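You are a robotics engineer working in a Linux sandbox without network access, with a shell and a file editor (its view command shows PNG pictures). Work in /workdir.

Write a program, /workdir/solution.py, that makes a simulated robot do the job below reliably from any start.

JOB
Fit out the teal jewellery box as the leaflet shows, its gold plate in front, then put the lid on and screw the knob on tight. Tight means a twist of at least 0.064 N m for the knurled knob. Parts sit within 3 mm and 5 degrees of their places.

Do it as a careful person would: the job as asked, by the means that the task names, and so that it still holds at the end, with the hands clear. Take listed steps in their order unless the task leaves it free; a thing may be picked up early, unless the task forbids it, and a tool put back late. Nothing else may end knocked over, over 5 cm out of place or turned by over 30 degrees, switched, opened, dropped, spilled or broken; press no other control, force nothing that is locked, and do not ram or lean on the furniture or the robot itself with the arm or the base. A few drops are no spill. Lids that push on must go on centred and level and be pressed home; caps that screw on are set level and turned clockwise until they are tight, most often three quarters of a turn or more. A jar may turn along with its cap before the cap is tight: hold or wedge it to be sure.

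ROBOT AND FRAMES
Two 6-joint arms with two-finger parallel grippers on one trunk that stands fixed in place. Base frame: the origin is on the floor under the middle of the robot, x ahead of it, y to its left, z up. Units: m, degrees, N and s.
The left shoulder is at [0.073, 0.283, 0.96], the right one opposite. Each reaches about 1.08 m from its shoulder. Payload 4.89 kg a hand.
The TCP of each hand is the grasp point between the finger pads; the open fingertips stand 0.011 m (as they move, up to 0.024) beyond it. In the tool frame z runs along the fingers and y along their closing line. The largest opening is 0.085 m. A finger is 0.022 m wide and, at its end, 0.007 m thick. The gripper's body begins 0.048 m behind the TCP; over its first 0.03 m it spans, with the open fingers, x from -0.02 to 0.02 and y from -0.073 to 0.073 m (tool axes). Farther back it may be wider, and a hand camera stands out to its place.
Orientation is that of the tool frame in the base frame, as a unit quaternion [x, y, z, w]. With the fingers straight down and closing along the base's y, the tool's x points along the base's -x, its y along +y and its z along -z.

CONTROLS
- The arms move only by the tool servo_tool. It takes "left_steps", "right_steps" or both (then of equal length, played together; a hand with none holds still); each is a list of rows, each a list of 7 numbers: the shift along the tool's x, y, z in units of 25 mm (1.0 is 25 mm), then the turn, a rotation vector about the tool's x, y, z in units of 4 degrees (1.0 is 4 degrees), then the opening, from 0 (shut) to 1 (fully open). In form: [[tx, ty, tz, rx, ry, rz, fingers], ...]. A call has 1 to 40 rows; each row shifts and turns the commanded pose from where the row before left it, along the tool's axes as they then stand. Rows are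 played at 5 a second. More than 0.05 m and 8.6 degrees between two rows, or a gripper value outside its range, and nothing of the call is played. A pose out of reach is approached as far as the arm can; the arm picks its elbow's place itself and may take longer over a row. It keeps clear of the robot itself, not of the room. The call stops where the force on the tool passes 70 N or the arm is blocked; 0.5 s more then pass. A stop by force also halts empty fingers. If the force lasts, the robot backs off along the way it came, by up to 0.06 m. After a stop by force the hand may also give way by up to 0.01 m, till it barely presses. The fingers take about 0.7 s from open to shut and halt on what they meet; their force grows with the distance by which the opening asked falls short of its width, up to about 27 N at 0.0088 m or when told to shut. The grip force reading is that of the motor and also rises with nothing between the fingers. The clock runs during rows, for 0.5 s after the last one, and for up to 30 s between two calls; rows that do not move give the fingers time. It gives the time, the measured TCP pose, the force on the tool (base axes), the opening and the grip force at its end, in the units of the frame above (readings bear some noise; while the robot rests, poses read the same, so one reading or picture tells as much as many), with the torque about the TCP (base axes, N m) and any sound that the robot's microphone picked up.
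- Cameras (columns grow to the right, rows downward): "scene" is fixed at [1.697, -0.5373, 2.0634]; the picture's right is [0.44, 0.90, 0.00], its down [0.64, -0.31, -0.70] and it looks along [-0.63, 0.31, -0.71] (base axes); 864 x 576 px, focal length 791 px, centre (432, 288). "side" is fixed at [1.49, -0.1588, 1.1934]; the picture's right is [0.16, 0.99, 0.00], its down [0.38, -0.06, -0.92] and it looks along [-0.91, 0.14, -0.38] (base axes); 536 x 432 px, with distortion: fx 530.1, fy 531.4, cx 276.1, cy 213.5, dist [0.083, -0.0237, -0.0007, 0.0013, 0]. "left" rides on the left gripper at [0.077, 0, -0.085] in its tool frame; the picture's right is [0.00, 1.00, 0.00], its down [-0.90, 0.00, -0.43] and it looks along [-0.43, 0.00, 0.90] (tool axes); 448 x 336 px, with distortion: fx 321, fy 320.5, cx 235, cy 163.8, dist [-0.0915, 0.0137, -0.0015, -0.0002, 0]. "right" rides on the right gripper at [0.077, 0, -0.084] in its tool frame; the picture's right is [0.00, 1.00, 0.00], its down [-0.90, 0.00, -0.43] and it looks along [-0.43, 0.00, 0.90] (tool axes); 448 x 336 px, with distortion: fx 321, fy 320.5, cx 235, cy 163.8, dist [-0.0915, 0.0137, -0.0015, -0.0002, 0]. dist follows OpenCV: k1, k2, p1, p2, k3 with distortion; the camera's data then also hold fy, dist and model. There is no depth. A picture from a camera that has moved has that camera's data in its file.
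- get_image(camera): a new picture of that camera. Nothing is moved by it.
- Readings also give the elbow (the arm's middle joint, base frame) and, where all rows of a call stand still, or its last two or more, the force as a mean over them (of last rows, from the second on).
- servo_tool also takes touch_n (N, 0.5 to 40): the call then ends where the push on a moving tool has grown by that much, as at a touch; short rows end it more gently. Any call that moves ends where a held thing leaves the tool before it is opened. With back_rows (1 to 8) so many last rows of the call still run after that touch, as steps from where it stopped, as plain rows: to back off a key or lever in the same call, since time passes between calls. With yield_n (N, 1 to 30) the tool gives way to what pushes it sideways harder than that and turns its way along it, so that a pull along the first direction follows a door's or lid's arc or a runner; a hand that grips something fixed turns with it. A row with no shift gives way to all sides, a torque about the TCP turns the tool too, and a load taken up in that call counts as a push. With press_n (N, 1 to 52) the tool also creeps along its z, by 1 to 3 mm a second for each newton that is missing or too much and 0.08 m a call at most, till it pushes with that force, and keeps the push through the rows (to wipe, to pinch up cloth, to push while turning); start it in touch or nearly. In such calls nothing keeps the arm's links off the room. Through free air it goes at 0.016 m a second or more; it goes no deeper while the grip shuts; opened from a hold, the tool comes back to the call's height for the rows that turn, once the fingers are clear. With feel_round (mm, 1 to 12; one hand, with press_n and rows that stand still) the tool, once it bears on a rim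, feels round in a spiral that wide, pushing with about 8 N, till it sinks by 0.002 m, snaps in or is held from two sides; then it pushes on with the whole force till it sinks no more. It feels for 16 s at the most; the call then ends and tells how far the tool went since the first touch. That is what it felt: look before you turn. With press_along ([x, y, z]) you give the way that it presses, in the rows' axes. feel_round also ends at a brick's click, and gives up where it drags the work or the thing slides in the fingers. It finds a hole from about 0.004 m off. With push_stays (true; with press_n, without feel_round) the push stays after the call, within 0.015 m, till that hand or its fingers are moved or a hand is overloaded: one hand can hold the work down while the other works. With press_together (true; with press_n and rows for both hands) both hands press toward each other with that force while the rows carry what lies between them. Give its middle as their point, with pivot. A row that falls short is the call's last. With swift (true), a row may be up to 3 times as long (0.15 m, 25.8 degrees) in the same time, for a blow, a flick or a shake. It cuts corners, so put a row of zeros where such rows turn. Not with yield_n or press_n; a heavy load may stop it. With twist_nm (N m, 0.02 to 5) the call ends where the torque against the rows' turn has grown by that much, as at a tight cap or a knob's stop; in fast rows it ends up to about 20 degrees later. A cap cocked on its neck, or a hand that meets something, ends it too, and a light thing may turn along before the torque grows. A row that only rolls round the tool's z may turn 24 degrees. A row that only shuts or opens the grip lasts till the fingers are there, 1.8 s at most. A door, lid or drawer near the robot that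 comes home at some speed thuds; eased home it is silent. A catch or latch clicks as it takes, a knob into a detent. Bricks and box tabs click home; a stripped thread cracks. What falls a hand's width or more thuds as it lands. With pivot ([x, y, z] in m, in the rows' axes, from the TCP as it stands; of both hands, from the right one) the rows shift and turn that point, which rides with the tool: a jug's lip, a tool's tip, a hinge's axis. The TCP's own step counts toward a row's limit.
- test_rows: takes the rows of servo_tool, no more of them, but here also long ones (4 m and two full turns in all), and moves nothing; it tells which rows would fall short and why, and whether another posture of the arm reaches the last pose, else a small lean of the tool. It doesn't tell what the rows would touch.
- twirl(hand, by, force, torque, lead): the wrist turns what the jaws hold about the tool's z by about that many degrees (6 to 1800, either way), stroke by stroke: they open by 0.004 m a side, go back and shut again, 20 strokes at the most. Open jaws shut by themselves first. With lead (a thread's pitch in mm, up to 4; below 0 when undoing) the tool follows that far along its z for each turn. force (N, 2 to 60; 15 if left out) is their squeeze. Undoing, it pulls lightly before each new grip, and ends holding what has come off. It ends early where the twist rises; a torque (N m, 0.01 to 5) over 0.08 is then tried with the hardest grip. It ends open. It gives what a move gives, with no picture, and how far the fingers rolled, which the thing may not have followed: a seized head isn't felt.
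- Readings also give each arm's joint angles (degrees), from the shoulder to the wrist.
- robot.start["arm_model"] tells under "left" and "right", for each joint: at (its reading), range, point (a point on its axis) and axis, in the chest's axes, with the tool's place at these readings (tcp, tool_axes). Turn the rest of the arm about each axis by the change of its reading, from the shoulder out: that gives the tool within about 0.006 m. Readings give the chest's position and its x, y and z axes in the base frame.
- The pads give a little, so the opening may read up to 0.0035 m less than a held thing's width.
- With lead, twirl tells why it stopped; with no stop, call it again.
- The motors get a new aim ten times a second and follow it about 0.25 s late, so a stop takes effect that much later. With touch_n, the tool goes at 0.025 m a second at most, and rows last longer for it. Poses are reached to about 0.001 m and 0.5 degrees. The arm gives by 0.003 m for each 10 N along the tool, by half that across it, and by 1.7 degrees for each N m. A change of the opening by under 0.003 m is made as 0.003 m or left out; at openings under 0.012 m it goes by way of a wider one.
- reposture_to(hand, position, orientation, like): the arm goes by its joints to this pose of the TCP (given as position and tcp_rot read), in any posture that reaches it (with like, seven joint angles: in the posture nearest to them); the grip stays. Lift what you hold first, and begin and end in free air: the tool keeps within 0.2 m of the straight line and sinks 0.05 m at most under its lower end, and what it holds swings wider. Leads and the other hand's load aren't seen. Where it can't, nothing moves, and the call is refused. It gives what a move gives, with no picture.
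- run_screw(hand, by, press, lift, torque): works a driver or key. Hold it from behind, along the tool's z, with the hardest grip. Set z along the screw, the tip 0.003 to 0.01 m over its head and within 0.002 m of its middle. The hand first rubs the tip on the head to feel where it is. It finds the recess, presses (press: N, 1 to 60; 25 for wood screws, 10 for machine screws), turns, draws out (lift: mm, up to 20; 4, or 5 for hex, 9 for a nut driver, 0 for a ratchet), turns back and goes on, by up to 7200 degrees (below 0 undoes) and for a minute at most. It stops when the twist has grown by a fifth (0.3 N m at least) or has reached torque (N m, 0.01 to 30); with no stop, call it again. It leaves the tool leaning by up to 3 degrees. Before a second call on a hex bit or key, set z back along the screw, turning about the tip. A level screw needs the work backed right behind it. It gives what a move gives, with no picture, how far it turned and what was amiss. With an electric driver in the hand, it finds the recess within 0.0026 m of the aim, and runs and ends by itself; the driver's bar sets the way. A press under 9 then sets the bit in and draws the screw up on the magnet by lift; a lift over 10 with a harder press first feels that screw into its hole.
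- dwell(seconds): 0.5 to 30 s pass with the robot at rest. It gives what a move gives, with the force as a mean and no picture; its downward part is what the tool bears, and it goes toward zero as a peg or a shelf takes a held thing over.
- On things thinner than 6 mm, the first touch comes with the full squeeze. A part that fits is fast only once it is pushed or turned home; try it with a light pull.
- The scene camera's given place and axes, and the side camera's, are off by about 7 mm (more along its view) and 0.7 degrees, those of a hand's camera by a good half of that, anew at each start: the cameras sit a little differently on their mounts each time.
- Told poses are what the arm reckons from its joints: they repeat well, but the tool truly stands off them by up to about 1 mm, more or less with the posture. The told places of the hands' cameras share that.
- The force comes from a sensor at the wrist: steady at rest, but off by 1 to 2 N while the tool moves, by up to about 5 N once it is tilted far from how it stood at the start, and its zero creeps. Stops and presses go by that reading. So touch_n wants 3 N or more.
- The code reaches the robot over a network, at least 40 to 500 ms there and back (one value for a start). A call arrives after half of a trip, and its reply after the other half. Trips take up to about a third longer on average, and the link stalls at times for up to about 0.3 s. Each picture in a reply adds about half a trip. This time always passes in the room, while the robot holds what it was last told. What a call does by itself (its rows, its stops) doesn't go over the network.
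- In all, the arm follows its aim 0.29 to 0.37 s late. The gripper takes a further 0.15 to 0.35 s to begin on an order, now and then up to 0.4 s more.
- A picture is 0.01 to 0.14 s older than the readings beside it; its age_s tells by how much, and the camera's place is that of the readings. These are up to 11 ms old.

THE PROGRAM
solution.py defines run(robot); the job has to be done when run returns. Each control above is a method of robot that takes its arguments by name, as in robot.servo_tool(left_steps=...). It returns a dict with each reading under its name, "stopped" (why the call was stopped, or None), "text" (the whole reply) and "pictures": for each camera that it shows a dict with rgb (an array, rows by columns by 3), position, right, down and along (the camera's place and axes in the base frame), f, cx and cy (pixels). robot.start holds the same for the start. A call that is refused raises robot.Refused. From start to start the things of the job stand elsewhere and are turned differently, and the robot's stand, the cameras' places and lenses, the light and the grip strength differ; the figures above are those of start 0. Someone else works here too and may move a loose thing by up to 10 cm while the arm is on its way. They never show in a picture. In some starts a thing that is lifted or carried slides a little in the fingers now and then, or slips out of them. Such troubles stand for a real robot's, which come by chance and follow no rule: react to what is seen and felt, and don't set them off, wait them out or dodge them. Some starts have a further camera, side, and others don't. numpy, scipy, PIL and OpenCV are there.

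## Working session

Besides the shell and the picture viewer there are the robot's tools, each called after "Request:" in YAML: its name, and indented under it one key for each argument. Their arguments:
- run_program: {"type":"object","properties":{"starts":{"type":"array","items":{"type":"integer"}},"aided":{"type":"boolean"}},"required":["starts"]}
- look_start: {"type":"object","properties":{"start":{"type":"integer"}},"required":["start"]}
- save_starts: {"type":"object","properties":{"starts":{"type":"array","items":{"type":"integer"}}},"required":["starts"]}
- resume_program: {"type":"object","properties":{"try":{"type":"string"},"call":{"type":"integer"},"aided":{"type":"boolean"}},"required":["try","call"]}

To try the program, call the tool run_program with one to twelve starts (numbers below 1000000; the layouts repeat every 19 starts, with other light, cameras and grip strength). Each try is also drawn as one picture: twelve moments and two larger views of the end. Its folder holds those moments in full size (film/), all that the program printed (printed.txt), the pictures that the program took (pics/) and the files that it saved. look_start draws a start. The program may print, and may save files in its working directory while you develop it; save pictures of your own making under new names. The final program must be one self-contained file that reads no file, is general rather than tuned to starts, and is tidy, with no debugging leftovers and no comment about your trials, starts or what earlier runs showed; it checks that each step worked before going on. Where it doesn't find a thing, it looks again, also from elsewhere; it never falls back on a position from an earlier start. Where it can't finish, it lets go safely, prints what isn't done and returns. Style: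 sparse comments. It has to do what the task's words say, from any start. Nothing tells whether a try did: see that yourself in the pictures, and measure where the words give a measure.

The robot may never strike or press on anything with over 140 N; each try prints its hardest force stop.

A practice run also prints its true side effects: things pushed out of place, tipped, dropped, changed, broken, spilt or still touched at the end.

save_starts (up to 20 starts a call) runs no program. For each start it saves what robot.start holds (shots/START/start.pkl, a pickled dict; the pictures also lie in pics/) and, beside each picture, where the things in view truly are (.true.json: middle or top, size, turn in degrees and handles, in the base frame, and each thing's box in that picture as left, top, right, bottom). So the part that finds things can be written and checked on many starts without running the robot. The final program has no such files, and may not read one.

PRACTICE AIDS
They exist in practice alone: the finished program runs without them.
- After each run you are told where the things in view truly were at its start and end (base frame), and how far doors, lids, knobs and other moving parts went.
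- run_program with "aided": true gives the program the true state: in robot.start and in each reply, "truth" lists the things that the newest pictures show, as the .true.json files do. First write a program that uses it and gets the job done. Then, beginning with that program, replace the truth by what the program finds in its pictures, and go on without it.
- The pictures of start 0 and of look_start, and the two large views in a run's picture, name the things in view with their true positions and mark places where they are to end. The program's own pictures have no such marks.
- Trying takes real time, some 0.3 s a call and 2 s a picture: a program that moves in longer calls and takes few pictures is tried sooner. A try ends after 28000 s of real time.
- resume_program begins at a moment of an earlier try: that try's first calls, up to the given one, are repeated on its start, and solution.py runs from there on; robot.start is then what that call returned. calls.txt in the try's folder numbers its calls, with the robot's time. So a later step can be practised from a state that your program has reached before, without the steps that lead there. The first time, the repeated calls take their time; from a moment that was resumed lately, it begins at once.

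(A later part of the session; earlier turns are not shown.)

```bash
cd /workdir && cat src/d_arm.py src/e_job.py
```

```text
# ---------------------------------------------------------------- the arms

FULL_OPENING = 0.085
STILL = [0] * 6
BODY = bounds([block(40, 146, -78, -48), block(60, 50, -115, -68, x=72), block(84, 84, -290, -78)])


class Failed(Exception):
    """The job cannot be finished."""


class Mishap(Exception):
    """A step went wrong in a way that another look and another try may mend."""


def tip_reach(width):
    """How far the fingertips stand beyond the TCP."""
    return 0.0242 - 0.0133 * (max(width, 0) / FULL_OPENING) ** 2.6


def finger_blocks(width):
    tip, y = tip_reach(width) / MM, width / MM / 2
    return bounds([block(*sizes, 0, side * (y + sizes[1] / 2)) for side in (-1, 1) for sizes in (
        (22, 7, tip - 18, tip), (22, 15, tip - 42, tip - 18), (36, 32, tip - 65, tip - 42))])


@functools.lru_cache(None)
def hand_points(width):
    """Points all over the fingers, the gripper's body, the camera and the wrist."""
    points = []
    for (low, high), spacing in zip([*finger_blocks(width), *BODY], (4, 7, 14, 4, 7, 14, 25, 25, 50)):
        points += grid(*[np.linspace(a, b, int((b - a) / spacing / MM) + 2) for a, b in zip(low, high)])
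    return np.array(points)


def lean_of(T):
    return np.degrees(np.arccos(np.clip(-T[2, 2], -1, 1)))


def backed(T, distance):
    return T @ pose((0, 0, -distance))


def eased(distance, angle, step):
    """Shares of a move, in steps that suit one row and are shorter at both ends."""
    count = int(np.ceil(max(distance / step, angle / 7, 1e-3)))
    weights = np.ones(count) if count < 3 else np.array([0.3, 0.7] + [1] * (count - 2) + [0.7, 0.3])
    return np.cumsum(weights) / weights.sum()


class Arm:
    def __init__(self, robot, side):
        self.robot, self.side = robot, side
        self.reading = robot.start
        self.aim = self.pose
        self.opening = FULL_OPENING
        self.load = self.held = self.hold = None
        model = robot.start["arm_model"][side]
        real = [i for i, axis in enumerate(model["axis"]) if np.any(axis)]
        self.chest = pose(robot.start["chest position"], np.array(robot.start["chest axes"]).T)
        self.rest, self.limits, self.pivots, self.axes = (
            np.array(model[key], float)[real] for key in ("at", "range", "point", "axis"))
        self.axes /= np.linalg.norm(self.axes, axis=1)[:, None]
        self.rest_tool = pose(model["tcp"], Rotation.from_matrix(np.array(model["tool_axes"]).T).as_matrix())
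        self.base = apply(self.chest, self.pivots[0])

    def read(self, name):
        return self.reading[f"{self.side}_{name}"]

    @property
    def pose(self):
        return pose(self.read("position"), Rotation.from_quat(self.read("tcp_rot")).as_matrix())

    @property
    def width(self):
        return self.read("grip_width")

    @property
    def fingers(self):
        return Solid(finger_blocks(self.width), self.pose)

    @property
    def hand(self):
        return Solid(np.vstack([finger_blocks(self.width), BODY]), self.pose)

    def range_to(self, points):
        return np.linalg.norm((points - self.base)[..., :2], axis=-1)

    def chain(self, q):
        """The tool's pose and each joint's axis and pivot at these angles."""
        moved, joints = self.chest, []
        for axis, pivot, angle in zip(self.axes, self.pivots, np.radians(q - self.rest)):
            joints.append((moved[:3, :3] @ axis, apply(moved, pivot)))
            R = rot(axis * angle)
            moved = moved @ pose(pivot - R @ pivot, R)
        return (moved @ self.rest_tool, *np.array(joints).transpose(1, 0, 2))

    def joints_for(self, T):
        """Joint angles for that tool pose in the arm's present kind of posture, or None."""
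        q = self.rest.copy()
        for _ in range(30):
            tool, axes, pivots = self.chain(q)
            miss = np.concatenate([T[:3, 3] - tool[:3, 3], rot_vec(T[:3, :3] @ tool[:3, :3].T)])
            if np.abs(miss).max() < 3e-4:
                q[-1] = wrap(q[-1])
                return q
            J = np.vstack([np.cross(axes, tool[:3, 3] - pivots).T, axes.T])
            step = np.degrees(J.T @ np.linalg.solve(J @ J.T + 1e-5 * np.eye(6), miss))
            step[:-1] *= min(1, 20 / (np.abs(step[:-1]).max() + 1e-9))
            q += step
            q[:-1] = np.clip(q[:-1], *self.limits[:-1].T)
        return None

    def posture(self, T, bend=12):
        """The same, but None also near a joint's limit or with less than that bend left in the elbow."""
        q = self.joints_for(T)
        room = np.array([5, 5, bend, 5, 5, 6])
        inside = q is not None and ((q > self.limits[:, 0] + room) & (q < self.limits[:, 1] - room)).all()
        return q if inside and 25 < q[4] < 155 else None

    def within_reach(self, T):
        """T, drawn toward the arm's base as far as the elbow needs."""
        inward = (self.base - T[:3, 3]) * (1, 1, 0)
        for back in np.arange(0, 0.12, 0.005):
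            U = pose(back * inward / np.linalg.norm(inward)) @ T
            q = self.joints_for(U)
            if q is not None and q[2] > self.limits[2, 0] + 4:
                return U
        return T

    def swing(self, A, B):
        """Poses between A and B along which the joints turn evenly."""
        a, b = self.joints_for(A), self.joints_for(B)
        if a is None or b is None:
            return []
        samples = [self.chain(a + (b - a) * s)[0] for s in np.linspace(0, 1, 9)]
        distance, angle = 8 * np.max([gap(*pair) for pair in zip(samples, samples[1:])], 0)
        return [self.chain(a + (b - a) * s)[0] for s in eased(1.1 * distance, 1.1 * angle, 0.035)[:-1]]

    def play(self, rows, **options):
        """Plays the rows with the present opening; False if they were stopped."""
        rows = [[*map(float, row), float(self.opening / FULL_OPENING)] for row in rows]
        for first in range(0, len(rows), 40):
            self.reading = self.robot.servo_tool(**{f"{self.side}_steps": rows[first:first + 40]}, **options)
            if self.load:
                self.load.pose = self.pose @ self.held
                if self.width < 0.55 * self.hold.width or self.read("grasp_force") < 5:
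                    name, self.load, self.aim = self.load.kind.name, None, self.pose
                    raise Mishap(f"the {name} has slipped out")
            if self.reading["stopped"]:
                return False
        return True

    def steer(self, targets, step, **options):
        """Goes straight from target to target; what the joints' play leaves over is taken out by the next move."""
        poses = [self.aim]
        for B in targets:
            A = poses[-1]
            D = inv(A) @ B
            if np.any(np.array(gap(A, B)) > (0.02 * MM, 0.01)):
                poses += [nudge(A, s * np.append(D[:3, 3], rot_vec(D[:3, :3]))) for s in eased(*gap(A, B), step)]
        steps = [inv(A) @ B for A, B in zip(poses, poses[1:])]
        rows = [[*(D[:3, 3] / 0.025), *(np.degrees(rot_vec(D[:3, :3])) / 4)] for D in steps]
        done = self.play(rows + [STILL], **options)
        miss = inv(targets[-1]) @ self.pose
        done = done and np.linalg.norm(miss[:3, 3]) < 5 * MM
        self.aim = nudge(targets[-1], 0.6 * np.append(miss[:3, 3], rot_vec(miss[:3, :3]))) if done else self.pose
        return done

    def move(self, *targets):
        if not self.steer(targets, 0.035):
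            raise Mishap(f"the {self.side} arm was stopped on its way")

    def meets(self, T, newtons):
        """Goes slowly toward T; True if a push of that size ends it sooner."""
        return not self.steer([T], 0.003, touch_n=float(newtons))

    def grip(self, width):
        self.opening = float(np.clip(width, 0, FULL_OPENING))
        self.play([STILL] * 2)

    def release(self):
        self.load = None
        self.grip(self.hold.width + 0.007)

    def withdraw(self, distance):
        self.steer([backed(self.aim, distance)], 0.015)


# ---------------------------------------------------------------- ways to hold the things

class Grip:
    """The tool's pose on a thing; the hand may stop `slack` short of it."""

    def __init__(self, tool, width, opening, slack=0.0, cost=0.0):
        self.tool, self.width, self.opening, self.slack, self.cost = tool, width, opening, slack, cost


def grips_on(kind, frames, width, plays, depths, offsets, leans, slack):
    """Grips from above on the thing as it lies in each frame; sizes in mm, the first of each choice is the best."""
    found = []
    for R, (i, play), (j, depth), (k, offset), lean in itertools.product(
            frames, enumerate(plays), enumerate(depths), enumerate(offsets), leans):
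        axes, side = ry(lean) @ DOWN, -1 if lean > 0 else 1
        top = kind.size[2] / 2 if abs(R[2, 2]) > 0.5 else kind.size[int(kind in DIVIDERS)] / 2
        corner = np.array([-offset - side * np.interp(abs(lean), (0, 20), (11, 3)), 0, top / MM - depth]) * MM
        tool = pose(kind.middle, R) @ pose(corner - axes @ [side * 11 * MM, 0, tip_reach(width * MM)], axes)
        found.append(Grip(tool, width * MM, (width + play) * MM, slack * MM, 25 * (i + j) + 8 * k))
    return found


def frames(step, faces=(0,)):
    return [rz(turn) @ ry(face) for turn in range(0, 360, step) for face in faces]


LEANS = (0, 10, -10, 20, -20, 30, -30, 38, -38, 45, -45, 52, -52)
FACES = (0, 90, 180, 270)
EDGEWAYS = [rx(side) @ R for side in (90, -90) for R in frames(180)]
GRIPS = {
    LONG_DIVIDER: grips_on(LONG_DIVIDER, frames(180), 4, (12, 8), (14.5, 9), (12, 45), LEANS[:7], 3),
    SHORT_DIVIDER: grips_on(SHORT_DIVIDER, frames(180), 4, (12, 8), (14.5, 9), (-17, 20, 32), LEANS[:7], 3),
    LID: grips_on(LID, frames(10), 22, [18], [-2.5], [0], LEANS, 1.5),
    KNOB: grips_on(KNOB, frames(15, FACES), 24, (14, 8), [15.5], [0], LEANS, 3),
    **{kind: grips_on(kind, frames(90, FACES), 49.7, (14, 8), (25, 16, 8), [0], LEANS, 3) for kind in PADS},
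}
EDGE_GRIPS = {
    LONG_DIVIDER: grips_on(LONG_DIVIDER, EDGEWAYS, 26, (12, 7), [8], (52, -52, 70, -70, 5, -5), LEANS[:5], 5.5),
    SHORT_DIVIDER: grips_on(SHORT_DIVIDER, EDGEWAYS, 26, (12, 7), [8], (36, -36, 22, -22, 44, -44), LEANS[:5], 5.5),
}


# ---------------------------------------------------------------- the table and what is on it

LOOSE_KINDS = {LID: 1, RACK: 1, RING_PAD: 2, PILLOW: 1, EARRING_PAD: 1, KNOB: 1}
LEAFLET_HEIGHT, LEAFLET_SLOPE = 0.28, 0.3


def best(entries):
    return max(entries, key=lambda entry: entry[0], default=(0.0, None))


class Bench:
    """Knows where the things are, moves the arms between them and looks with the right hand's camera."""

    def __init__(self, robot):
        self.robot = robot
        self.arm, self.left = Arm(robot, "right"), Arm(robot, "left")
        self.camera = Camera()
        self.mount = inv(self.arm.pose) @ View(robot.start["pictures"]["right"], self.camera).told
        self.table, self.fence, self.area = TABLE_GUESS, np.inf, None
        self.box = None
        self.things, self.fitted = [], []
        self.gauged, self.vain_searches = False, 0

    def all(self, kind):
        return [thing for thing in self.things if thing.kind is kind]

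    def others(self, thing):
        return [other for other in self.things if other is not thing] + [self.left.hand] * bool(self.left.load)

    def leaflet_room(self, points):
        """The leaflet stands beyond all the things, on the left, and leans away from them."""
        height = points[:, 2] - self.table
        return np.maximum(self.fence + LEAFLET_SLOPE * height - points[:, 1], height - LEAFLET_HEIGHT).min()

    def bulk(self, arm, T):
        points = hand_points(arm.opening)
        return apply(T, np.vstack([points, apply(arm.held, arm.load.kind.corners)]) if arm.load else points)

    def lifted(self, arm, T):
        """T, raised till the hand and its load are above everything on the table."""
        tops = [thing.corners[:, 2].max() for thing in self.things if thing is not arm.load]
        rise = max(tops + [self.table + 0.05]) + 0.018 - self.bulk(arm, T)[:, 2].min()
        return arm.within_reach(raised(T, rise)) if rise > 0 else T

    def cleared(self, arm, T):
        T = self.lifted(arm, T)
        return pose((0, min(0, self.leaflet_room(self.bulk(arm, T))), 0)) @ T

    def travel(self, arm, T):
        A, B = self.lifted(arm, arm.aim), self.lifted(arm, T)
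        route = [self.cleared(arm, U) for U in arm.swing(A, B)]
        arm.move(A, *route, B, T)

    def parking(self, arm):
        """A place at the side, and the way to it above the leaflet."""
        height = self.table + LEAFLET_HEIGHT + 0.14
        side = np.sign(arm.base[1])
        return [pose((arm.base[0] + 0.3, arm.base[1] + side * 0.2, height), DOWN),
                pose((arm.base[0] + 0.4, side * 0.12, height), DOWN)]

    def park(self, arm):
        place, gate = self.parking(arm)
        if gap(arm.aim, place)[0] > 0.02:
            if arm.aim[2, 3] < place[2, 3] - 0.02:
                self.travel(arm, gate)
            arm.move(*arm.swing(arm.aim, place), place)

    def call_left(self):
        self.park(self.arm)
        place, gate = self.parking(self.left)
        self.left.move(*self.left.swing(place, gate), gate)

    def picture(self):
        """A new picture, placed by the tool's own reading so that what is seen agrees with where the hand goes."""
        view = View(self.robot.get_image(camera="right")["pictures"]["right"], self.camera, [self.arm.fingers])
        view.told[:3, 3] += self.arm.pose[:3, 3] - (view.told @ inv(self.mount))[:3, 3]
        return view

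    def viewpoint(self, point, distance, yaw, tilt):
        """A tool pose that has the point in the picture's middle, leaning outward as far as the reach needs."""
        outward = (point - self.arm.base)[:2] / np.linalg.norm((point - self.arm.base)[:2])
        for lean in range(0, 50, 5):
            R = rot(np.radians(lean) * np.array([outward[1], -outward[0], 0])) @ rz(yaw) @ ry(-tilt) @ DOWN
            T = self.cleared(self.arm, pose(point - R @ (self.mount[:3, 3] + distance * self.mount[:3, 2]), R))
            if self.arm.posture(T, 16) is not None:
                return T
        return None

    def look(self, *sights):
        """Pictures for all those sights (point, distance, yaw, tilt) that the arm can take up."""
        self.arm.opening = FULL_OPENING
        views = []
        for point, *rest in sights:
            T = self.viewpoint(np.array(point, float), *rest)
            if T is not None:
                with contextlib.suppress(Mishap):
                    self.travel(self.arm, T)
                    views.append(self.picture())
        return views

    def find_box(self, views):
        self.camera.white = np.median([view.table_colour() for view in views], axis=0)
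        for view in views:
            view.balance()
        _, T = best(entry for view in views for entry in detect(view, BOX, self.table, 2, (0.02, 0.02, 0.03, 0, 0, 0.5)))
        if T is None:
            return
        middle, side = apply(T, UP * RIM), 90 + wrap(yaw_of(T), 180)
        close = self.look(*[(middle + rz(yaw) @ [ahead, 0, 0], distance, yaw, tilt) for yaw, tilt, distance, ahead in (
            (-40, 0, 0.25, 0), (20, 22, 0.23, 0), (side, 8, 0.23, 0.01), (90, -12, 0.26, -0.02), (160, 0, 0.25, 0))])
        T, share = calibrate(close + [view for view in views if in_sight(view, BOX, T) > 0.7], self.camera, T)
        note('   box', _fmt(T), round(share, 2))
        if share > 0.5:
            self.box, self.table = Thing(BOX, T), T[2, 3]
        return close

    def gather(self, views, kind):
        """Poses of all things of that kind in the pictures, the surest first."""
        found = sorted((entry for view in views for entry in detect(view, kind, self.table)), key=lambda e: -e[0])
        sure = []
        for _, T in distinct(found, 8, lambda a, b: gap(a[1], b[1])[0] < 0.6 * kind.size[1]):
            seeing = [view for view in views if in_sight(view, kind, T) > 0.7]
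            sure += [best_turn(seeing, kind, T)] if seeing else []
        note('   ', kind.name, [float(round(score, 2)) for score, T in sure])
        return [T for score, T in sorted(sure, key=lambda entry: -entry[0]) if score > 0.4]

    def face_box(self, views):
        """Turns the box's frame so that the gold plate is in front."""
        side = 90 + wrap(yaw_of(self.box.pose), 180)
        for yaw in (side, side - 40, side + 40, side - 180, None):
            vote = plate_in_front(views, self.box.pose, self.others(self.box))
            note('   plate', vote)
            if vote is not None and abs(vote) > 0.5:
                self.box.pose = self.box.pose @ pose(R=rz(180 * (vote < 0)))
                return
            if yaw is not None:
                views = self.look((self.box.centre + rz(yaw) @ [-0.05, 0, 0], 0.22, yaw, 15))
        raise Failed("the box's gold plate was not found")

    def survey(self):
        views, close = [], []
        for shift in (0.0, 0.07, -0.07):
            views = self.look(*[((x + shift, y + shift / 2, self.table), 0.45, 15 + 400 * shift, -10) for x, y in (
                (0.42, -0.1), (0.42, 0.1), (0.65, 0.12), (0.65, -0.1), (0.87, -0.1), (0.87, 0.12))])
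            close = close if self.box else self.find_box(views)
            for kind, count in LOOSE_KINDS.items():
                if self.box and len(self.all(kind)) < count:
                    for T in self.gather(views, kind):
                        if len(self.all(kind)) < count and all(gap(T, twin.pose)[0] > 0.04 for twin in self.all(kind)):
                            self.things.append(Thing(kind, T))
            missing = [kind.name for kind, count in LOOSE_KINDS.items() if len(self.all(kind)) < count]
            if not missing:
                break
        else:
            raise Failed("not found: " + ", ".join(missing if self.box else ["box"]))
        self.things.append(self.box)
        for kind, y in zip((SHORT_DIVIDER, SHORT_DIVIDER, LONG_DIVIDER), GROOVES):
            self.things.append(Thing(kind, self.all(RACK)[0].pose @ pose(np.array([0, y, GROOVE_FLOOR]) * MM)))
        corners = np.vstack([thing.corners[:, :2] for thing in self.things])
        self.area, self.fence = cv2.convexHull(corners.astype(np.float32)), corners[:, 1].max() + 0.035
        self.face_box(views + close)

    def shift(self, thing, T):
        """Notes a new pose; what sits in the thing or is fitted to it goes along."""
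        group = [thing]
        if thing is self.box or thing in self.fitted:
            group = [self.box, *self.fitted]
        elif thing.kind is RACK:
            group += [other for other in self.things if other.kind in DIVIDERS and thing.distance(other.pose[:3, 3]) < MM]
        change = T @ inv(thing.pose)
        for member in group:
            member.pose = change @ member.pose

    def refit(self, thing, view):
        """Brings the thing's pose up to date from a close picture."""
        level = thing.pose[2, 2] > 0.9999
        freedom = (0.003, 0.003, 0, 0, 0, 0.03) if level else (0.0015, 0.0015, 0.0015, 0.02, 0.02, 0.02)
        hidden = [other for other in self.others(thing) if not (thing in self.fitted and other in (self.box, *self.fitted))]
        T, share = fit([view], thing.kind.model, thing.pose, freedom, hidden=hidden)
        if share < 0.8 and thing.kind in (BOX, LID):
            starts = [thing.pose @ pose(np.array(shift) * MM) for shift in grid((-6, 0, 6), (-6, 0, 6), [0])]
            share, T = best(fit([view], thing.kind.model, start, freedom, hidden=hidden)[::-1] for start in starts)
        colour = view.shows(thing.kind.colour, apply(T, thing.kind.core), hidden)
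        note('   refit', thing.kind.name, _fmt(inv(thing.pose) @ T), round(share, 2), np.round(colour.mean(), 2) if len(colour) else None)
        if share < (0.6 if thing is self.box else 0.45) or thing.kind in PADS and colour.sum() < 0.5 * len(colour):
            raise Mishap(f"the {thing.kind.name} is not where it was")
        if thing.kind in (RING_PAD, PILLOW):
            right, wrong = (likeness([view], thing.kind, turned(thing.kind, T, rz(turn)), hidden) for turn in (0, 90))
            note('   turns', round(right, 2), round(wrong, 2))
            if wrong > right + 0.15:
                raise Mishap(f"the {thing.kind.name} lies the other way round")
        self.shift(thing, T)

    def follow(self, host):
        """Looks for the box, the rack or the fitted lid where it was and round about."""
        kind, hidden = host.kind, [thing for thing in self.things if thing.kind in (LID, *PADS) and thing is not host]
        hidden = [thing for thing in hidden if thing not in self.fitted]
        views = self.look((host.centre, 0.36, 0, -10), (host.centre, 0.36, 90, -10))
        if views:
            starts = [host.pose] + [T @ pose(R=rz(180 * (T[:2, 0] @ host.pose[:2, 0] < 0)))
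                                    for T in patches(views, kind, host.centre, 0.2, [host.pose[2, 3]], 3)]
            share, T = best(fit(views, kind.model, T, (0.02, 0.02, 0, 0, 0, 0.3), (16, 11, 7, 4, 2.5), hidden)[::-1]
                            for T in starts)
            note('   follow', kind.name, _fmt(inv(host.pose) @ T), round(share, 2))
            if share > 0.55:
                self.shift(host, T)

    def settled(self, kind, T):
        """T, made plain where the thing's shape or a nearly level stand allows it."""
        if kind is PILLOW and T[2, 2] < 0 or kind in DIVIDERS and T[2, 2] < -0.8:
            T = turned(kind, T, rx(180))
        if kind is KNOB:
            T = T @ pose(R=rz(np.degrees(np.arctan2(T[2, 1], T[2, 0]))))
        axis = np.abs(T[2, :3]).argmax()
        up = T[:3, axis] * np.sign(T[2, axis])
        level = turned(kind, T, rot(T[:3, :3].T @ np.cross(up, UP)))
        height = apply(level, kind.corners)[:, 2].min() - self.table
        if up[2] > np.cos(np.radians(8 if kind in (KNOB, *PADS) else 2.5)) and abs(height) < 3 * MM:
            return raised(level, -height)
        return T

    def locate(self, thing):
        """Looks for a loose thing from all sides: where it last was, then all over the table."""
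        kind, known = thing.kind, self.others(thing)
        spots = [np.array([x, y, self.table + 0.02]) for x in np.arange(0.3, 1.1, 0.18) for y in (-0.18, 0, 0.18)]
        spots.sort(key=lambda spot: np.linalg.norm(spot - thing.centre))
        fallback = (0.0, None)
        for spot in [np.append(thing.centre[:2], self.table + 0.02)] + spots:
            for _ in range(2):
                distance = 0.33 if kind is LID else 0.27
                views = self.look(*[(spot, distance, yaw, 6) for yaw in (-100, -10, 80, 170)])
                score, T = recognise(views, kind, spot, self.table, known) if len(views) > 1 else (0.0, None)
                note('   locate', kind.name, np.round(spot, 3), round(score, 2), None if T is None else _fmt(T))
                if score < 0.3 or np.linalg.norm(apply(T, kind.middle)[:2] - spot[:2]) < 0.06:
                    break
                spot = np.append(apply(T, kind.middle)[:2], spot[2])
            fallback = best([fallback, (score, T)])
            if score > (0.65 if kind in DIVIDERS else 0.45):
                break
        else:
            self.vain_searches += 1
        if fallback[0] < 0.35 or self.vain_searches > 2:
            raise Failed(f"the {kind.name} is lost")
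        thing.pose = self.settled(kind, fallback[1])
```

```bash
cd /workdir && sed -n 1,270p src/f_job.py
```

```text
# ---------------------------------------------------------------- the job

def seat(x, y, z, turn=0):
    return pose((x * CELL, y * CELL, z), rz(turn))


STEPS = [
    (LONG_DIVIDER, seat(0, 0, FLOOR)),
    (SHORT_DIVIDER, seat(-0.5, 0, FLOOR, 90)),
    (SHORT_DIVIDER, seat(0.5, 0, FLOOR, 90)),
    (RING_PAD, seat(-1, 0.5, FLOOR)),
    (RING_PAD, seat(-1, -0.5, FLOOR)),
    (PILLOW, seat(0, -0.5, FLOOR)),
    (EARRING_PAD, seat(1, 0.5, FLOOR)),
    (LID, seat(0, 0, LEDGE)),
    (KNOB, seat(0, 0, LEDGE + BOSS_TOP)),
]
TRIES = 14
MOST_LEAN = 56
SHIFTS = sorted(np.array(grid(range(-12, 13), range(-12, 13), [0])) * 0.01, key=np.linalg.norm)


def shortfall(grip, goal, floor):
    """How far above the goal a thing has to be let go for the fingers to stay above that height."""
    return max(0, floor + 1.5 * MM - Solid(finger_blocks(grip.width), goal @ grip.tool).corners[:, 2].min())


class Job(Bench):

    # ---- planning

    def strain(self, arm, thing, T, grip, opening):
        """How awkward that tool pose is; infinite where it is out of reach or the hand would touch something."""
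        points = apply(backed(T, max(0, grip.slack - 3 * MM) * 2.2), np.vstack([hand_points(opening), hand_points(grip.width)]))
        low = points[points[:, 2] < T[2, 3] + 0.12]
        rooms = np.array([other.distance(low).min() for other in self.others(thing)
                          if np.linalg.norm(other.pose[:3, 3] - T[:3, 3]) < 0.3] + [1])
        if min(rooms.min(), points[:, 2].min() - self.table) < 0.8 * MM:
            return np.inf
        q = arm.posture(T, 8)
        if q is None or arm.posture(raised(backed(T, 0.01), 0.05), 5) is None:
            return np.inf
        joints = arm.chain(q)[2][2:]
        links = np.vstack([np.linspace(a, b, 6) for a, b in zip(joints, joints[1:])]) + (0, 0.05, -0.05)
        leaflet = self.leaflet_room(np.vstack([points, links]))
        return (lean_of(T) / 2 + 15 * np.maximum(0, 1 - rooms / 0.012).sum() + 1000 * max(0, 0.01 - leaflet)
                + 2 * T[1, 0] + max(0, abs(q[-1]) - 150))

    def plan(self, arm, thing, grips, goals, floor):
        """The least awkward grip that takes the thing to one of the goals (cost, pose), and that goal; or None."""
        pairs = []
        for grip in grips:
            lean = lean_of(thing.pose @ grip.tool)
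            if lean < MOST_LEAN:
                ends = [(grip.cost + extra, lean_of(goal @ grip.tool), goal) for extra, goal in goals]
                pairs += [(cost + (lean + end) / 2, cost, grip, goal) for cost, end, goal in ends if end < MOST_LEAN]

        @functools.lru_cache(None)
        def taking(grip):
            return 0 if arm.load else self.strain(arm, thing, thing.pose @ grip.tool, grip, grip.opening)

        choice, bound, tried = None, np.inf, 0
        for rough, cost, grip, goal in sorted(pairs, key=lambda pair: pair[0]):
            if rough > bound or tried > (60 if choice else 1500):
                break
            if cost + taking(grip) < bound:
                tried += 1
                end = raised(goal, shortfall(grip, goal, floor)) @ grip.tool
                cost += taking(grip) + self.strain(arm, thing, end, grip, grip.width + 0.007)
                if cost < bound:
                    choice, bound = (grip, goal), cost
        note('   plan', arm.side, len(pairs), tried, '%.0f' % bound, choice and (choice[0].cost, _fmt(choice[0].tool), round(lean_of(thing.pose @ choice[0].tool)), _fmt(choice[1])))
        return choice

    def spots(self, thing):
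        """Roomy places on the table within easy reach of the right arm, each with a cost."""
        radius = np.linalg.norm(thing.kind.size[:2]) / 2
        points = np.array(grid(np.arange(0.3, 1.0, 0.02), np.arange(-0.3, 0.35, 0.02), [self.table]))
        inside = np.array([cv2.pointPolygonTest(self.area, (x, y), True) for x, y, _ in points])
        reach = self.arm.range_to(points)
        room = np.minimum(clearance(self.others(thing), points + 0.01 * UP), self.fence - 0.03 - points[:, 1])
        cost = (500 * np.maximum(0, radius + 0.05 - room) + 300 * np.maximum(0, radius + 0.03 - inside)
                + 150 * np.maximum(0, abs(reach - 0.65) - 0.1) + 20 * np.linalg.norm(points - thing.centre, axis=1))
        ranked = [(cost[i], points[i]) for i in cost.argsort() if inside[i] > 0.02 and reach[i] < 0.96]
        return distinct(ranked, 6, lambda a, b: np.linalg.norm(a[1] - b[1]) < 0.05)

    def places(self, thing):
        """Poses for the thing on those places; the nearer to upright, the better."""
        kind, found = thing.kind, []
        faces = [np.eye(3)] + [rx(90), rx(-90)] * (kind is not LID) + [ry(90), ry(-90), rx(180)] * (kind in (KNOB, *PADS))
        for (cost, spot), yaw, face in itertools.product(self.spots(thing), range(0, 360, 30), faces):
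            T = pose(spot, rz(yaw)) @ turned(kind, np.eye(4), face)
            T = raised(T, self.table - apply(T, kind.corners)[:, 2].min())
            if clearance(self.others(thing), apply(T, kind.skin[::3])).min() > 0.01:
                found.append((cost + 150 * (1 - face[2, 2]), T))
        return found

    # ---- taking and putting down

    def pick(self, arm, thing, grip):
        arm.opening = grip.opening
        self.travel(arm, backed(thing.pose @ grip.tool, 0.05))
        if arm is self.arm:
            self.refit(thing, self.picture())
        T = thing.pose @ grip.tool
        arm.move(backed(T, 0.028))
        if arm.meets(T, 6):
            if apply(inv(arm.pose), T[:3, 3])[2] > grip.slack:
                raise Mishap(f"the fingers met something at the {thing.kind.name}")
            arm.withdraw(0.8 * MM)
        held = pose(apply(inv(arm.pose), T[:3, 3]) * (1, 0, 1)) @ inv(grip.tool)
        arm.grip(0)
        if abs(arm.width - grip.width) > min(2.5 * MM, 0.45 * grip.width):
            arm.grip(grip.opening)
            raise Mishap(f"the {thing.kind.name} is not in the grip")
        arm.load, arm.held, arm.hold = thing, held, grip
        if arm is self.arm and self.left.load:
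            self.left.load = None
            self.left.grip(0.045)
            self.left.withdraw(0.08)
            self.park(self.left)
        arm.move(raised(arm.aim, 0.015), self.lifted(arm, raised(arm.aim, 0.015)))

    def let_down(self, arm):
        """Lowers the load till something bears it, and lets go."""
        arm.meets(raised(arm.aim, self.table - 0.002 - arm.load.corners[:, 2].min()), 5)
        arm.release()
        arm.withdraw(0.04)

    def put_down(self, arm, goal):
        self.travel(arm, raised(goal @ inv(arm.held), 0.02))
        self.let_down(arm)

    def slide(self, thing, top, shifts):
        """Presses on the thing there with shut fingers and draws it by the first of the shifts that has a free way."""
        arm, skin = self.arm, apply(thing.pose, thing.kind.skin)
        others = [other for other in self.others(thing) if thing is not self.box or other not in self.fitted]
        least = min(clearance(others, skin).min(), 4 * MM) - 1.5 * MM
        shift = next((shift for shift in shifts if all(
            clearance(others, skin + share * shift).min() > least for share in np.linspace(0.1, 1, 10))), None)
        tools = [backed(pose(top, rz(self.bearing(top)) @ ry(-lean) @ rz(turn) @ DOWN), tip_reach(0))
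                 for lean in range(0, 50, 10) for turn in range(-90, 91, 30)]
        ease, T = best((-self.strain(arm, thing, raised(T, 0.006), Grip(T, 0, 0), 0), T) for T in tools)
        note('   slide', thing.kind.name, None if shift is None else np.round(shift, 3), ease, _fmt(T))
        if shift is None or np.isinf(ease):
            return False
        arm.opening = 0.0
        self.travel(arm, raised(T, 0.03))
        if arm.meets(raised(T, -0.012), 5):
            arm.play([STILL] * 3, press_n=8.0, press_along=list(-T[2, :3]))
            arm.steer([pose(shift) @ arm.aim], 0.004, press_n=8.0, press_along=list(-T[2, :3]))
        arm.move(raised(arm.pose, 0.03))
        return True

    def make_room(self, thing):
        """Slides a thing that no finger can get beside to where it lies more freely."""
        skin, others = apply(thing.pose, thing.kind.skin[::2]), self.others(thing)

        def merit(shift):
            x, y, _ = middle = thing.centre + shift
            room = min(clearance(others, skin + shift).min(), cv2.pointPolygonTest(self.area, (x, y), True), 0.03)
            return room - 0.1 * np.linalg.norm(shift) - 0.3 * max(0, self.arm.range_to(middle) - 0.85)

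        shifts = sorted((shift for shift in SHIFTS if merit(shift) > merit(0 * UP) + 2 * MM), key=merit, reverse=True)
        rise = np.min(thing.kind.size / 2 / (np.abs(thing.pose[2, :3]) + 1e-6))
        if not self.slide(thing, thing.centre + rise * UP, shifts):
            raise Mishap(f"there is no way to take the {thing.kind.name}")

    def bring_near(self):
        """Draws the box back if it stands too far off for an upright hand, or too near the leaflet."""
        def excess(shift):
            return max(self.arm.range_to(self.box.centre + shift) - 0.845,
                       self.box.corners[:, 1].max() + shift[1] - self.fence + 0.01)

        for _ in range(3):
            top = self.fitted[-1].top if self.fitted else apply(self.box.pose, UP * FLOOR)
            if excess(0 * UP) < 0 or not self.slide(self.box, top, [shift for shift in SHIFTS if excess(shift) < -0.015]):
                return
            self.follow(self.fitted[-1] if self.all(LID)[0] in self.fitted else self.box)

    def stage(self, thing):
        """Sets the thing down where and how it can be taken better; False if neither hand can take it."""
        places = self.places(thing)
        for arm in (self.arm, self.left):
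            plan = self.plan(arm, thing, GRIPS[thing.kind], places, self.table)
            if plan:
                if arm is self.left:
                    self.call_left()
                self.pick(arm, thing, plan[0])
                self.put_down(arm, plan[1])
                self.park(self.left)
                return True
        return False

    def offer(self, thing):
        """The left hand takes a fallen divider by its edges and holds it out to the right hand; False if it can't."""
        stations = [(cost + abs(yaw) / 4, pose(spot + 0.1 * UP, rz(yaw) @ rx(50) @ rz(turn)))
                    for cost, spot in self.spots(thing) for yaw in (-20, 0, 20) for turn in (0, 180)]
        plan = self.plan(self.left, thing, EDGE_GRIPS[thing.kind], stations, self.table)
        if plan:
            self.call_left()
            self.pick(self.left, thing, plan[0])
            self.travel(self.left, plan[1] @ inv(self.left.held))
        return bool(plan)

    def fetch(self, thing, seat):
        """Takes the thing so that it can go to its seat; gives that seat, or its like, in the box's frame."""
        kind = thing.kind
        grips = [grip for grip in GRIPS[kind] if kind is not KNOB or lean_of(grip.tool) < 1]
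        floor = self.table + RIM * (kind in PADS)
        for _ in range(5):
            goals = [(0, self.box.pose @ seat @ pose(R=rz(turn))) for turn in range(0, 360, max(kind.period, 90))]
            plan = self.plan(self.arm, thing, grips, goals, floor)
            if plan:
                self.pick(self.arm, thing, plan[0])
                return inv(self.box.pose) @ plan[1]
            if self.left.load:
                break
            if kind not in DIVIDERS or not self.offer(thing):
                if not self.stage(thing):
                    self.make_room(thing)
                self.locate(thing)
        raise Mishap(f"the {kind.name} cannot be taken")

    # ---- fitting

    def check_load(self, view):
        """Finds how the thing sits in the fingers now."""
        arm, kind = self.arm, self.arm.load.kind
        closing = np.abs(arm.held[1, :3])
        freedom = np.concatenate([0.003 * (1 - closing) + 0.0003, 0.05 * closing + 0.004])
        if kind is LID:
            freedom = (0.002, 0.002, 0.002, 0.02, 0.02, 0.05)
        T, share = fit([view], kind.model, arm.load.pose, freedom, (20, 14, 10, 6, 4, 2.5, 2.5))
        note('   load', _fmt(inv(arm.load.pose) @ T), round(share, 2))
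        distance, angle = gap(T, arm.load.pose)
        if share > 0.5 and (kind is LID or distance > 1.5 * MM or angle > 4):
            arm.held = inv(arm.pose) @ T

    def level_on_rim(self, seat):
        """Sets the divider on a wall, which levels it in the fingers and tells how deep it sits in them."""
        arm = self.arm
        wall = np.array((0, 57.5, 0) if arm.load.kind is LONG_DIVIDER else (85.5, 0, 0)) * MM
        wall = min(wall, -wall, key=lambda point: arm.range_to(apply(self.box.pose, point)))
        T = self.box.pose @ pose(wall + UP * RIM, seat[:3, :3]) @ inv(arm.held)
        arm.move(raised(T, 0.015))
        if not arm.meets(raised(T, -0.008), 7):
            raise Mishap("the box's rim was not felt")
        slid = arm.pose[2, 3] - T[2, 3]
        note('   slid %.1f' % (slid * 1000))
        arm.held = inv(raised(T, slid)) @ T @ arm.held
        arm.move(raised(T, slid + 0.015))

    def slot_in(self, seat, near, far):
        """Dips one end of the divider in, slides it against the wall, levels and lowers it; False if it catches."""
        arm, goal = self.arm, self.box.pose @ seat
        half, end, depth = arm.load.kind.size[0] / 2, np.sign(arm.held[0, 0]), RIM - FLOOR

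        def tool(dip, slide, height):
            corner = pose((end * half, 0, 0))
            tilt = pose((end * slide * MM, near * MM, height), rot(end * np.array([0, dip, near - far]) * MM / (2 * half)))
            return goal @ corner @ tilt @ inv(corner) @ inv(arm.held)

        def above():
            note('     ', _fmt(inv(goal) @ arm.load.pose), arm.read('ft_force'), arm.read('moment'))
            return arm.load.pose[2, 3] - goal[2, 3]

        short = -1.5 if arm.load.kind is LONG_DIVIDER else -2.5
        arm.move(tool(9, short, depth + 0.006))
        arm.move(tool(9, short, depth + 0.003))
```

```bash
cd /workdir && sed -n 271,530p src/f_job.py; cat tmp/hook.py tmp/x_drop.py tmp/s_57.py tmp/t_s.py tmp/sm.sh tmp/lg.sh
```

```text
        caught = arm.meets(tool(9, short, depth - 0.0045), 4)
        above()
        if not caught:
            arm.steer([tool(9, 1.1, depth - 0.0045)], 0.002)
            above()
            arm.meets(tool(0, 0.9, depth - 0.005), 5)
            above()
            arm.meets(tool(0, 0.1, -0.002), 6)
        if above() < 0.015:
            return True
        arm.move(raised(arm.aim, depth + 0.015 - above()))
        return False

    def insert_divider(self, seat):
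        arm = self.arm
        for near, far in ((0, 0), (0, 0), (0.7, 0.7), (-0.7, -0.7), (0.4, -0.8), (-0.4, 0.8), (0, 0)):
            self.level_on_rim(seat)
            arm.move(raised(self.box.pose @ seat, RIM - FLOOR + 0.015) @ inv(arm.held))
            view = self.picture()
            self.refit(self.box, view)
            T, share = fit([view], arm.load.kind.ends, arm.load.pose, (0.004, 0.0003, 0, 0, 0, 0), (14, 10, 6, 4, 2.5))
            note('   end', _fmt(inv(arm.load.pose) @ T), round(share, 2))
            if share > 0.7 and gap(T, arm.load.pose)[0] > 1.2 * MM:
                arm.held = arm.held @ pose(apply(inv(arm.load.pose), T[:3, 3]) * (1, 0, 0))
            if self.slot_in(seat, near, far):
                return
        raise Mishap(f"the {arm.load.kind.name} does not go in")

    def peck_in(self, seat):
        """Lowers the thing, and again a little aside each time that it lands on an edge."""
        arm, goal, depth = self.arm, self.box.pose @ seat, RIM - seat[2, 3]
        floor = self.table + RIM * (arm.load.kind in PADS)
        stop = shortfall(Grip(inv(arm.held), arm.hold.width, 0), goal, floor) or -0.002
        arm.move(raised(goal, depth + 0.006) @ inv(arm.held))
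        for x, y in [(0, 0), (1, 0), (-1, 0), (0, 1), (0, -1), (1, 1), (-1, -1), (1, -1), (-1, 1),
                     (2.2, 0), (-2.2, 0), (0, 2.2), (0, -2.2)]:
            T = goal @ pose((x * MM, y * MM, 0)) @ inv(arm.held)
            arm.move(raised(T, depth + 0.003))
            arm.meets(raised(T, stop), 5)
            note('   peck', x, y, _fmt(inv(goal) @ arm.load.pose))
            if arm.pose[2, 3] - T[2, 3] < depth - 0.004:
                return
        raise Mishap(f"the {arm.load.kind.name} does not go in")

    def insert(self, thing, seat):
        arm = self.arm
        seat = self.fetch(thing, seat)
        if thing.kind is KNOB:
            return self.set_on_stud()
        self.travel(arm, raised(self.box.pose @ seat, RIM - seat[2, 3] + 0.015) @ inv(arm.held))
        view = self.picture()
        if thing.kind is not LID:
            self.refit(self.box, view)
        if thing.kind in DIVIDERS:
            self.insert_divider(seat)
        else:
            self.check_load(view)
            self.peck_in(seat)
        arm.release()
        thing.pose = self.box.pose @ seat
        arm.withdraw(0.035)

    def press(self, point, *forces):
        """Presses there with shut fingers, harder if they stop a little high; gives how far above it they stop."""
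        arm = self.arm
        yaw = self.bearing(point) + np.clip(-arm.read("joint angles")[-1], -120, 120)
        T = pose(point + UP * tip_reach(0), rz(yaw) @ DOWN)
        arm.opening = 0.0
        self.travel(arm, raised(T, 0.03))
        for newtons in forces:
            arm.meets(raised(T, -0.005 - newtons * 0.3 * MM), newtons)
            above = arm.pose[2, 3] - T[2, 3]
            note('   press %.1f' % (above * 1000))
            arm.withdraw(0.003)
            if not MM < above < 0.02:
                break
        arm.withdraw(0.03)
        return above

    def gauge(self):
        """Feels the box's floor, since heights from pictures alone are a little off."""
        above = self.press(apply(self.box.pose, UP * FLOOR), 8)
        if abs(above) > 4 * MM:
            raise Mishap("the box's floor was not felt")
        self.gauged = True
        self.table += above
        self.camera.error[:3] -= above * self.mount[2, :3]
        for thing in self.things:
            thing.pose = raised(thing.pose, above)

    def press_home(self, thing, seat):
        top = Thing(thing.kind, self.box.pose @ seat).top
        if not -3 * MM < self.press(top, *((20, 40) if thing.kind is LID else (8, 20))) < 1.8 * MM:
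            raise Mishap(f"the {thing.kind.name} is not home")

    def sits(self, thing, seat):
        T = inv(self.box.pose @ seat) @ thing.pose
        height = 7 * MM if thing.kind is KNOB else 4.5 * MM
        return (np.linalg.norm(T[:2, 3]) < 3 * MM and abs(T[2, 3]) < height and T[2, 2] > np.cos(np.radians(9))
                and abs(wrap(yaw_of(T), thing.kind.period)) < 5)

    def inspect(self, thing, seat):
        """Checks in a picture that the thing is in its seat, the right way round."""
        kind = thing.kind
        hidden = [] if kind is LID else self.others(thing)
        views = self.look((thing.centre, 0.24, 90 + wrap(yaw_of(self.box.pose), 180), -8))
        if not views:
            raise Mishap(f"the {kind.name} cannot be seen")
        if kind is not LID:
            self.refit(self.box, views[0])
        turns = [0, 90] if kind is RING_PAD else [0]
        starts = [self.box.pose @ seat @ pose(R=rz(turn)) for turn in turns]
        score, thing.pose = best_fit(views, kind, starts, (0.002, 0.002, 0, 0, 0, 0.05), hidden, 3 * MM)
        note('   inspect', _fmt(inv(starts[0]) @ thing.pose), round(score, 2))
        if score < (0.15 if kind is PILLOW else 0.35) or not self.sits(thing, seat):
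            self.locate(thing)
            if not self.sits(thing, seat):
                raise Mishap(f"the {kind.name} is not in its seat")

    # ---- the knob

    def bearing(self, point):
        return np.degrees(np.arctan2(*(point - self.arm.base)[1::-1]))

    def knob_grip(self):
        """The tool round the knob on its stud, with the wrist wound back for a long stroke."""
        boss = apply(self.all(LID)[0].pose, UP * BOSS_TOP)
        return pose(boss + UP * (tip_reach(0.024) + 5.5 * MM), rz(self.bearing(boss) + 110) @ DOWN)

    def set_on_stud(self):
        arm, lid = self.arm, self.all(LID)[0]

        def tool(height):
            R = self.knob_grip()[:3, :3]
            return pose(apply(lid.pose, UP * (BOSS_TOP + height)) - R @ arm.held[:3, 3], R)

        self.travel(arm, tool(0.02))
        view = self.picture()
        self.check_load(view)
        self.refit(lid, view)
        if lean_of(arm.held) > 8:
            raise Mishap("the knob is cocked in the fingers")
        arm.move(tool(0.015))
        if not arm.meets(tool(-0.004), 4):
            raise Mishap("the stud was not felt")
        note('   knob at', _fmt(inv(lid.pose) @ arm.load.pose))
        arm.load = None

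    def twist(self):
        readings = []
        for _ in range(2):
            self.arm.play([STILL])
            readings.append(self.arm.read("moment")[2])
        return np.mean(readings)

    def screw(self):
        """Turns the knob stroke by stroke till the twist that the fingers let go of shows that it is tight."""
        arm = self.arm
        for _ in range(14):
            if arm.opening > 0:
                T = self.knob_grip()
                if gap(arm.aim, T)[0] > 0.012:
                    arm.opening = 0.038
                    self.travel(arm, raised(T, 0.03))
                    if arm.meets(T, 6):
                        raise Mishap("the fingers met something at the knob")
                else:
                    arm.move(*arm.swing(arm.aim, T), T)
                arm.grip(0)
            if abs(arm.width - 0.0245) > 0.002:
                arm.grip(0.036)
                raise Mishap("the knob is not on its stud")
            zero = self.twist()
            if not arm.play([[0, 0, 0, 0, 0, 1.5]] * 40, press_n=4.0, twist_nm=0.07):
                for _ in range(14):
                    arm.play([STILL] * 2 + [[0, 0, 0, 0, 0, 0.6]] + [STILL] * 2, press_n=5.0)
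                    if arm.read("moment")[2] > zero + 0.12:
                        break
            arm.aim = arm.pose
            twist = self.twist()
            arm.grip(0.036)
            twist -= self.twist()
            note('   twist %.3f' % twist)
            if twist > 0.09:
                arm.withdraw(0.03)
                return
        raise Mishap("the knob does not get tight")

    # ---- the whole

    def free_hands(self):
        """Puts down what is held, or lets it go as low as can be, and takes the hands away."""
        for arm in (self.left, self.arm):
            with contextlib.suppress(Mishap):
                if arm.load:
                    hold = Grip(inv(arm.held), arm.hold.width, arm.hold.opening)
                    plan = self.plan(arm, arm.load, [hold], self.places(arm.load), self.table)
                    if plan:
                        self.put_down(arm, plan[1])
            with contextlib.suppress(Mishap):
                if arm.load:
                    self.let_down(arm)
            if arm.aim[2, 3] < self.table + 0.12:
                arm.withdraw(0.04)
        self.park(self.left)

    def take_stock(self, thing):
        self.free_hands()
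        self.follow(self.all(LID)[0] if thing.kind is KNOB else self.box)
        if thing.kind in DIVIDERS:
            self.follow(self.all(RACK)[0])
        self.locate(thing)

    def install(self, thing, seat):
        placed = False
        for attempt in range(TRIES):
            try:
                note('=====', thing.kind.name, attempt, _fmt(thing.pose))
                if attempt:
                    self.take_stock(thing)
                    placed = self.sits(thing, seat) and (thing.kind is KNOB or not placed)
                self.bring_near()
                if not self.gauged:
                    self.gauge()
                if not placed:
                    self.insert(thing, seat)
                if thing.kind is KNOB:
                    self.screw()
                self.press_home(thing, seat)
                if thing.kind is not KNOB:
                    self.inspect(thing, seat)
                self.fitted.append(thing)
                return
            except Mishap as mishap:
                note('MISHAP', mishap)
                trouble = mishap
        raise Failed(str(trouble))

    def do(self):
        self.left.move(raised(self.left.aim, max(0.05, self.parking(self.left)[0][2, 3] - self.left.aim[2, 3])))
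        self.park(self.left)
        self.survey()
        for kind, place in STEPS:
            self.install(next(thing for thing in self.all(kind) if thing not in self.fitted), place)


def run(robot):
    job = Job(robot)
    try:
        job.do()
    except (Failed, Mishap, robot.Refused) as trouble:
        print(f"Stopped: {trouble}. Not fitted:", ", ".join(kind.name for kind, _ in STEPS[len(job.fitted):]))
    try:
        job.free_hands()
        job.park(job.arm)
    except (Mishap, robot.Refused) as trouble:
        print(f"The hands may not be clear: {trouble}.")

import pickle as _pk, traceback as _tb, time as _time
_LOG=[];_VIEWS=[];_txt=open('dev.txt','w')
def note(*a):
    print(*a,file=_txt);_txt.flush()
def _fmt(T): return '(%.1f %.1f %.1f | %s)'%(*(T[:3,3]*1000),' '.join('%.1f'%v for v in Rotation.from_matrix(T[:3,:3]).as_euler('xyz',degrees=True)))
class _R:
    def __init__(s,r): s.r=r;s.start=r.start;s.Refused=r.Refused;s.n=0
    def __getattr__(s,k):
        f=getattr(s.r,k)
        def g(**a):
            o=f(**a);s.n+=1
            _LOG.append((k,a,o))
            if k=='get_image': note(f'#{s.n} pic',a['camera'])
            elif k!='test_rows':
                h='left' if 'left_steps' in a or a.get('hand')=='left' else 'right'
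                opt={x:y for x,y in a.items() if not x.endswith('steps')}
                extra=[l for l in o['text'].split('\n') if not l.startswith(('left_','right_','chest','time_s','right joints','left joints'))]
                note(f'#{s.n} t={o["time_s"]} {h[0]} {k[:5]} n={len(a.get(h+"_steps",[]))}',opt or '',o[h+'_position'],'F',o[h+'_ft_force'],'M',o[h+'_moment'],'w',o[h+'_grip_width'],o[h+'_grasp_force'],' | '.join(extra)[:300])
            if 'truth' in o: _track(s,o)
            return o
        return g
_last={}
def _track(s,o):
    seen={}
    for t in o['truth']:
        seen[t['name']]=i=seen.get(t['name'],0)+1
        key=(t['name'],i);c=np.array(t['centre']);now=(c,t.get('yaw',0),t.get('tilt',0))
        old=_last.get(key)
        if old is not None and (np.abs(old[0]-c).max()>0.0015 or abs(wrap(old[1]-now[1]))>1.5 or abs(old[2]-now[2])>1.5):
            rel=''
            for h in ('left','right'):
              if h+'_position' in o:
                P=pose(o[h+'_position'],Rotation.from_quat(o[h+'_tcp_rot']).as_matrix());q=apply(inv(P),c)*1000
                if np.linalg.norm(q)<80: rel='in %s %s'%(h,np.round(q))
            note('      T',*key,t['centre'],now[1],'tilt',now[2],rel);_last[key]=now
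        if old is None: _last[key]=now
_run=run
def run(robot):
    r=_R(robot);t0=_time.process_time()
    try: _dev(r) if '_dev' in globals() else _run(r)
    except Exception: print(_tb.format_exc()[-400:]);note(_tb.format_exc())
    finally:
        note('cpu',_time.process_time()-t0)
        _pk.dump((robot.start,_LOG),open('log.pkl','wb'))
def _dev(robot):
    import zlib
    rng=np.random.default_rng(zlib.crc32(robot.start['pictures']['right']['rgb'].tobytes())+SALT)
    todo=SCRIPT(rng);note('SCRIPT',[(i,round(f,2),t) for i,f,t in todo])
    travel=Job.travel
    def t(self,arm,T):
        d=next((d for d in todo if d[0]==len(self.fitted)),None)
        if d and arm.load and arm is self.arm:
            todo.remove(d);_,f,tilt=d
            A,B=self.lifted(arm,arm.aim),self.lifted(arm,T)
            route=[A]+[self.cleared(arm,U) for U in arm.swing(A,B)]+[B]
            k=max(1,int(round(f*len(route))));route=route[:k]
            E=pose(np.append(rng.normal(0,0.008,2),0))@route[-1]
            if tilt: E=raised(E,0.02)@pose(R=rx(tilt) if arm.load.kind in DIVIDERS else ry(tilt))
            arm.move(*route,E)
            load=arm.load;arm.load=None;arm.grip(arm.hold.width+0.02);arm.load=load;note('INJECT',load.kind.name,_fmt(load.pose))
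            arm.grip(0)
        return travel(self,arm,T)
    Job.travel=t
    if STOP<9: del STEPS[STOP:]
    _run(robot)
SALT=1;STOP=3
def SCRIPT(rng):
    U=rng.uniform
    t=[(i,U(0.05,1.0),rng.choice([0,0,25,-25]) if i!=7 else 0) for i in range(9) if rng.random()<0.7]
    return t
exec(open('/workdir/tmp/replay.py').read())
class Stop(Exception): pass
def note(*a): pass
r=Replay('026_start5')
def mr(self,thing):
    self.robot=self.arm.robot=self.left.robot=None
    pickle.dump(dict(things=[(t.kind.name,t.pose) for t in self.things],i=self.things.index(thing),area=self.area,fence=self.fence,table=self.table),open('/workdir/tmp/st5.pkl','wb'))
    skin, others = apply(thing.pose, thing.kind.skin[::2]), self.others(thing)
    for o in others: print(o.kind.name,round(o.distance(skin).min()*1000,1))
    for y in range(4,-9,-1):
        print(y,' '.join('%4.0f'%(1000*min(clearance(others,skin+(x/100,y/100,0)).min(),cv2.pointPolygonTest(self.area,tuple((thing.centre+(x/100,y/100,0))[:2]),True))) for x in range(-12,13,1)))
    raise Stop
Job.make_room=mr
exec(open('/workdir/tmp/x_drop.py').read());exec(open('/workdir/tmp/s_57.py').read());_run=lambda r:Job(r).do()
try: _dev(r)
except Stop: pass
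#!/bin/bash
# short summary per run
for d in /workdir/runs/$1_start*; do
python3 - $d <<'P'
import sys,re
out=[];cur=None
for l in open(sys.argv[1]+'/dev.txt'):
    w=l.split()
    if l.startswith('====='):
        m=re.match(r'===== (.*?) (\d+) ',l);out.append('|'+''.join(x[0] for x in m[1].split())+('' if m[2]=='0' else m[2]))
    elif l.startswith('MISHAP'): out.append('!['+' '.join(w[1:])[:45]+']')
    elif l.startswith('   slid'): out.append('s')
    elif l.startswith('   peck'): out.append('p')
    elif l.startswith('   plan') and (w[1]=='left' or w[4]=='inf'): out.append(' %s:%s '%(w[1][0].upper(),w[4]))
    elif l.startswith('   locate'): out.append(' loc'+re.search(r'\] ([\d.]+)',l)[1])
    elif l.startswith('   press'): out.append(' '+w[1])
    elif l.startswith('   inspect'): out.append(' i'+w[-1])
    elif l.startswith('   twist'): out.append('t' if float(w[1])<0.03 else ' T'+w[1])
    elif l.startswith(('Traceback','cpu')): out.append(' '+l.strip()[:9])
print(sys.argv[1].split('/')[-1],''.join(out))
P
done
#!/bin/bash
grep -vE "^#|^      T" /workdir/runs/$1/dev.txt | sed 's/np.float64//g; s/-0\.0\b/0/g; s/\b0\.0\b/0/g' | cut -c1-${2:-130}
```

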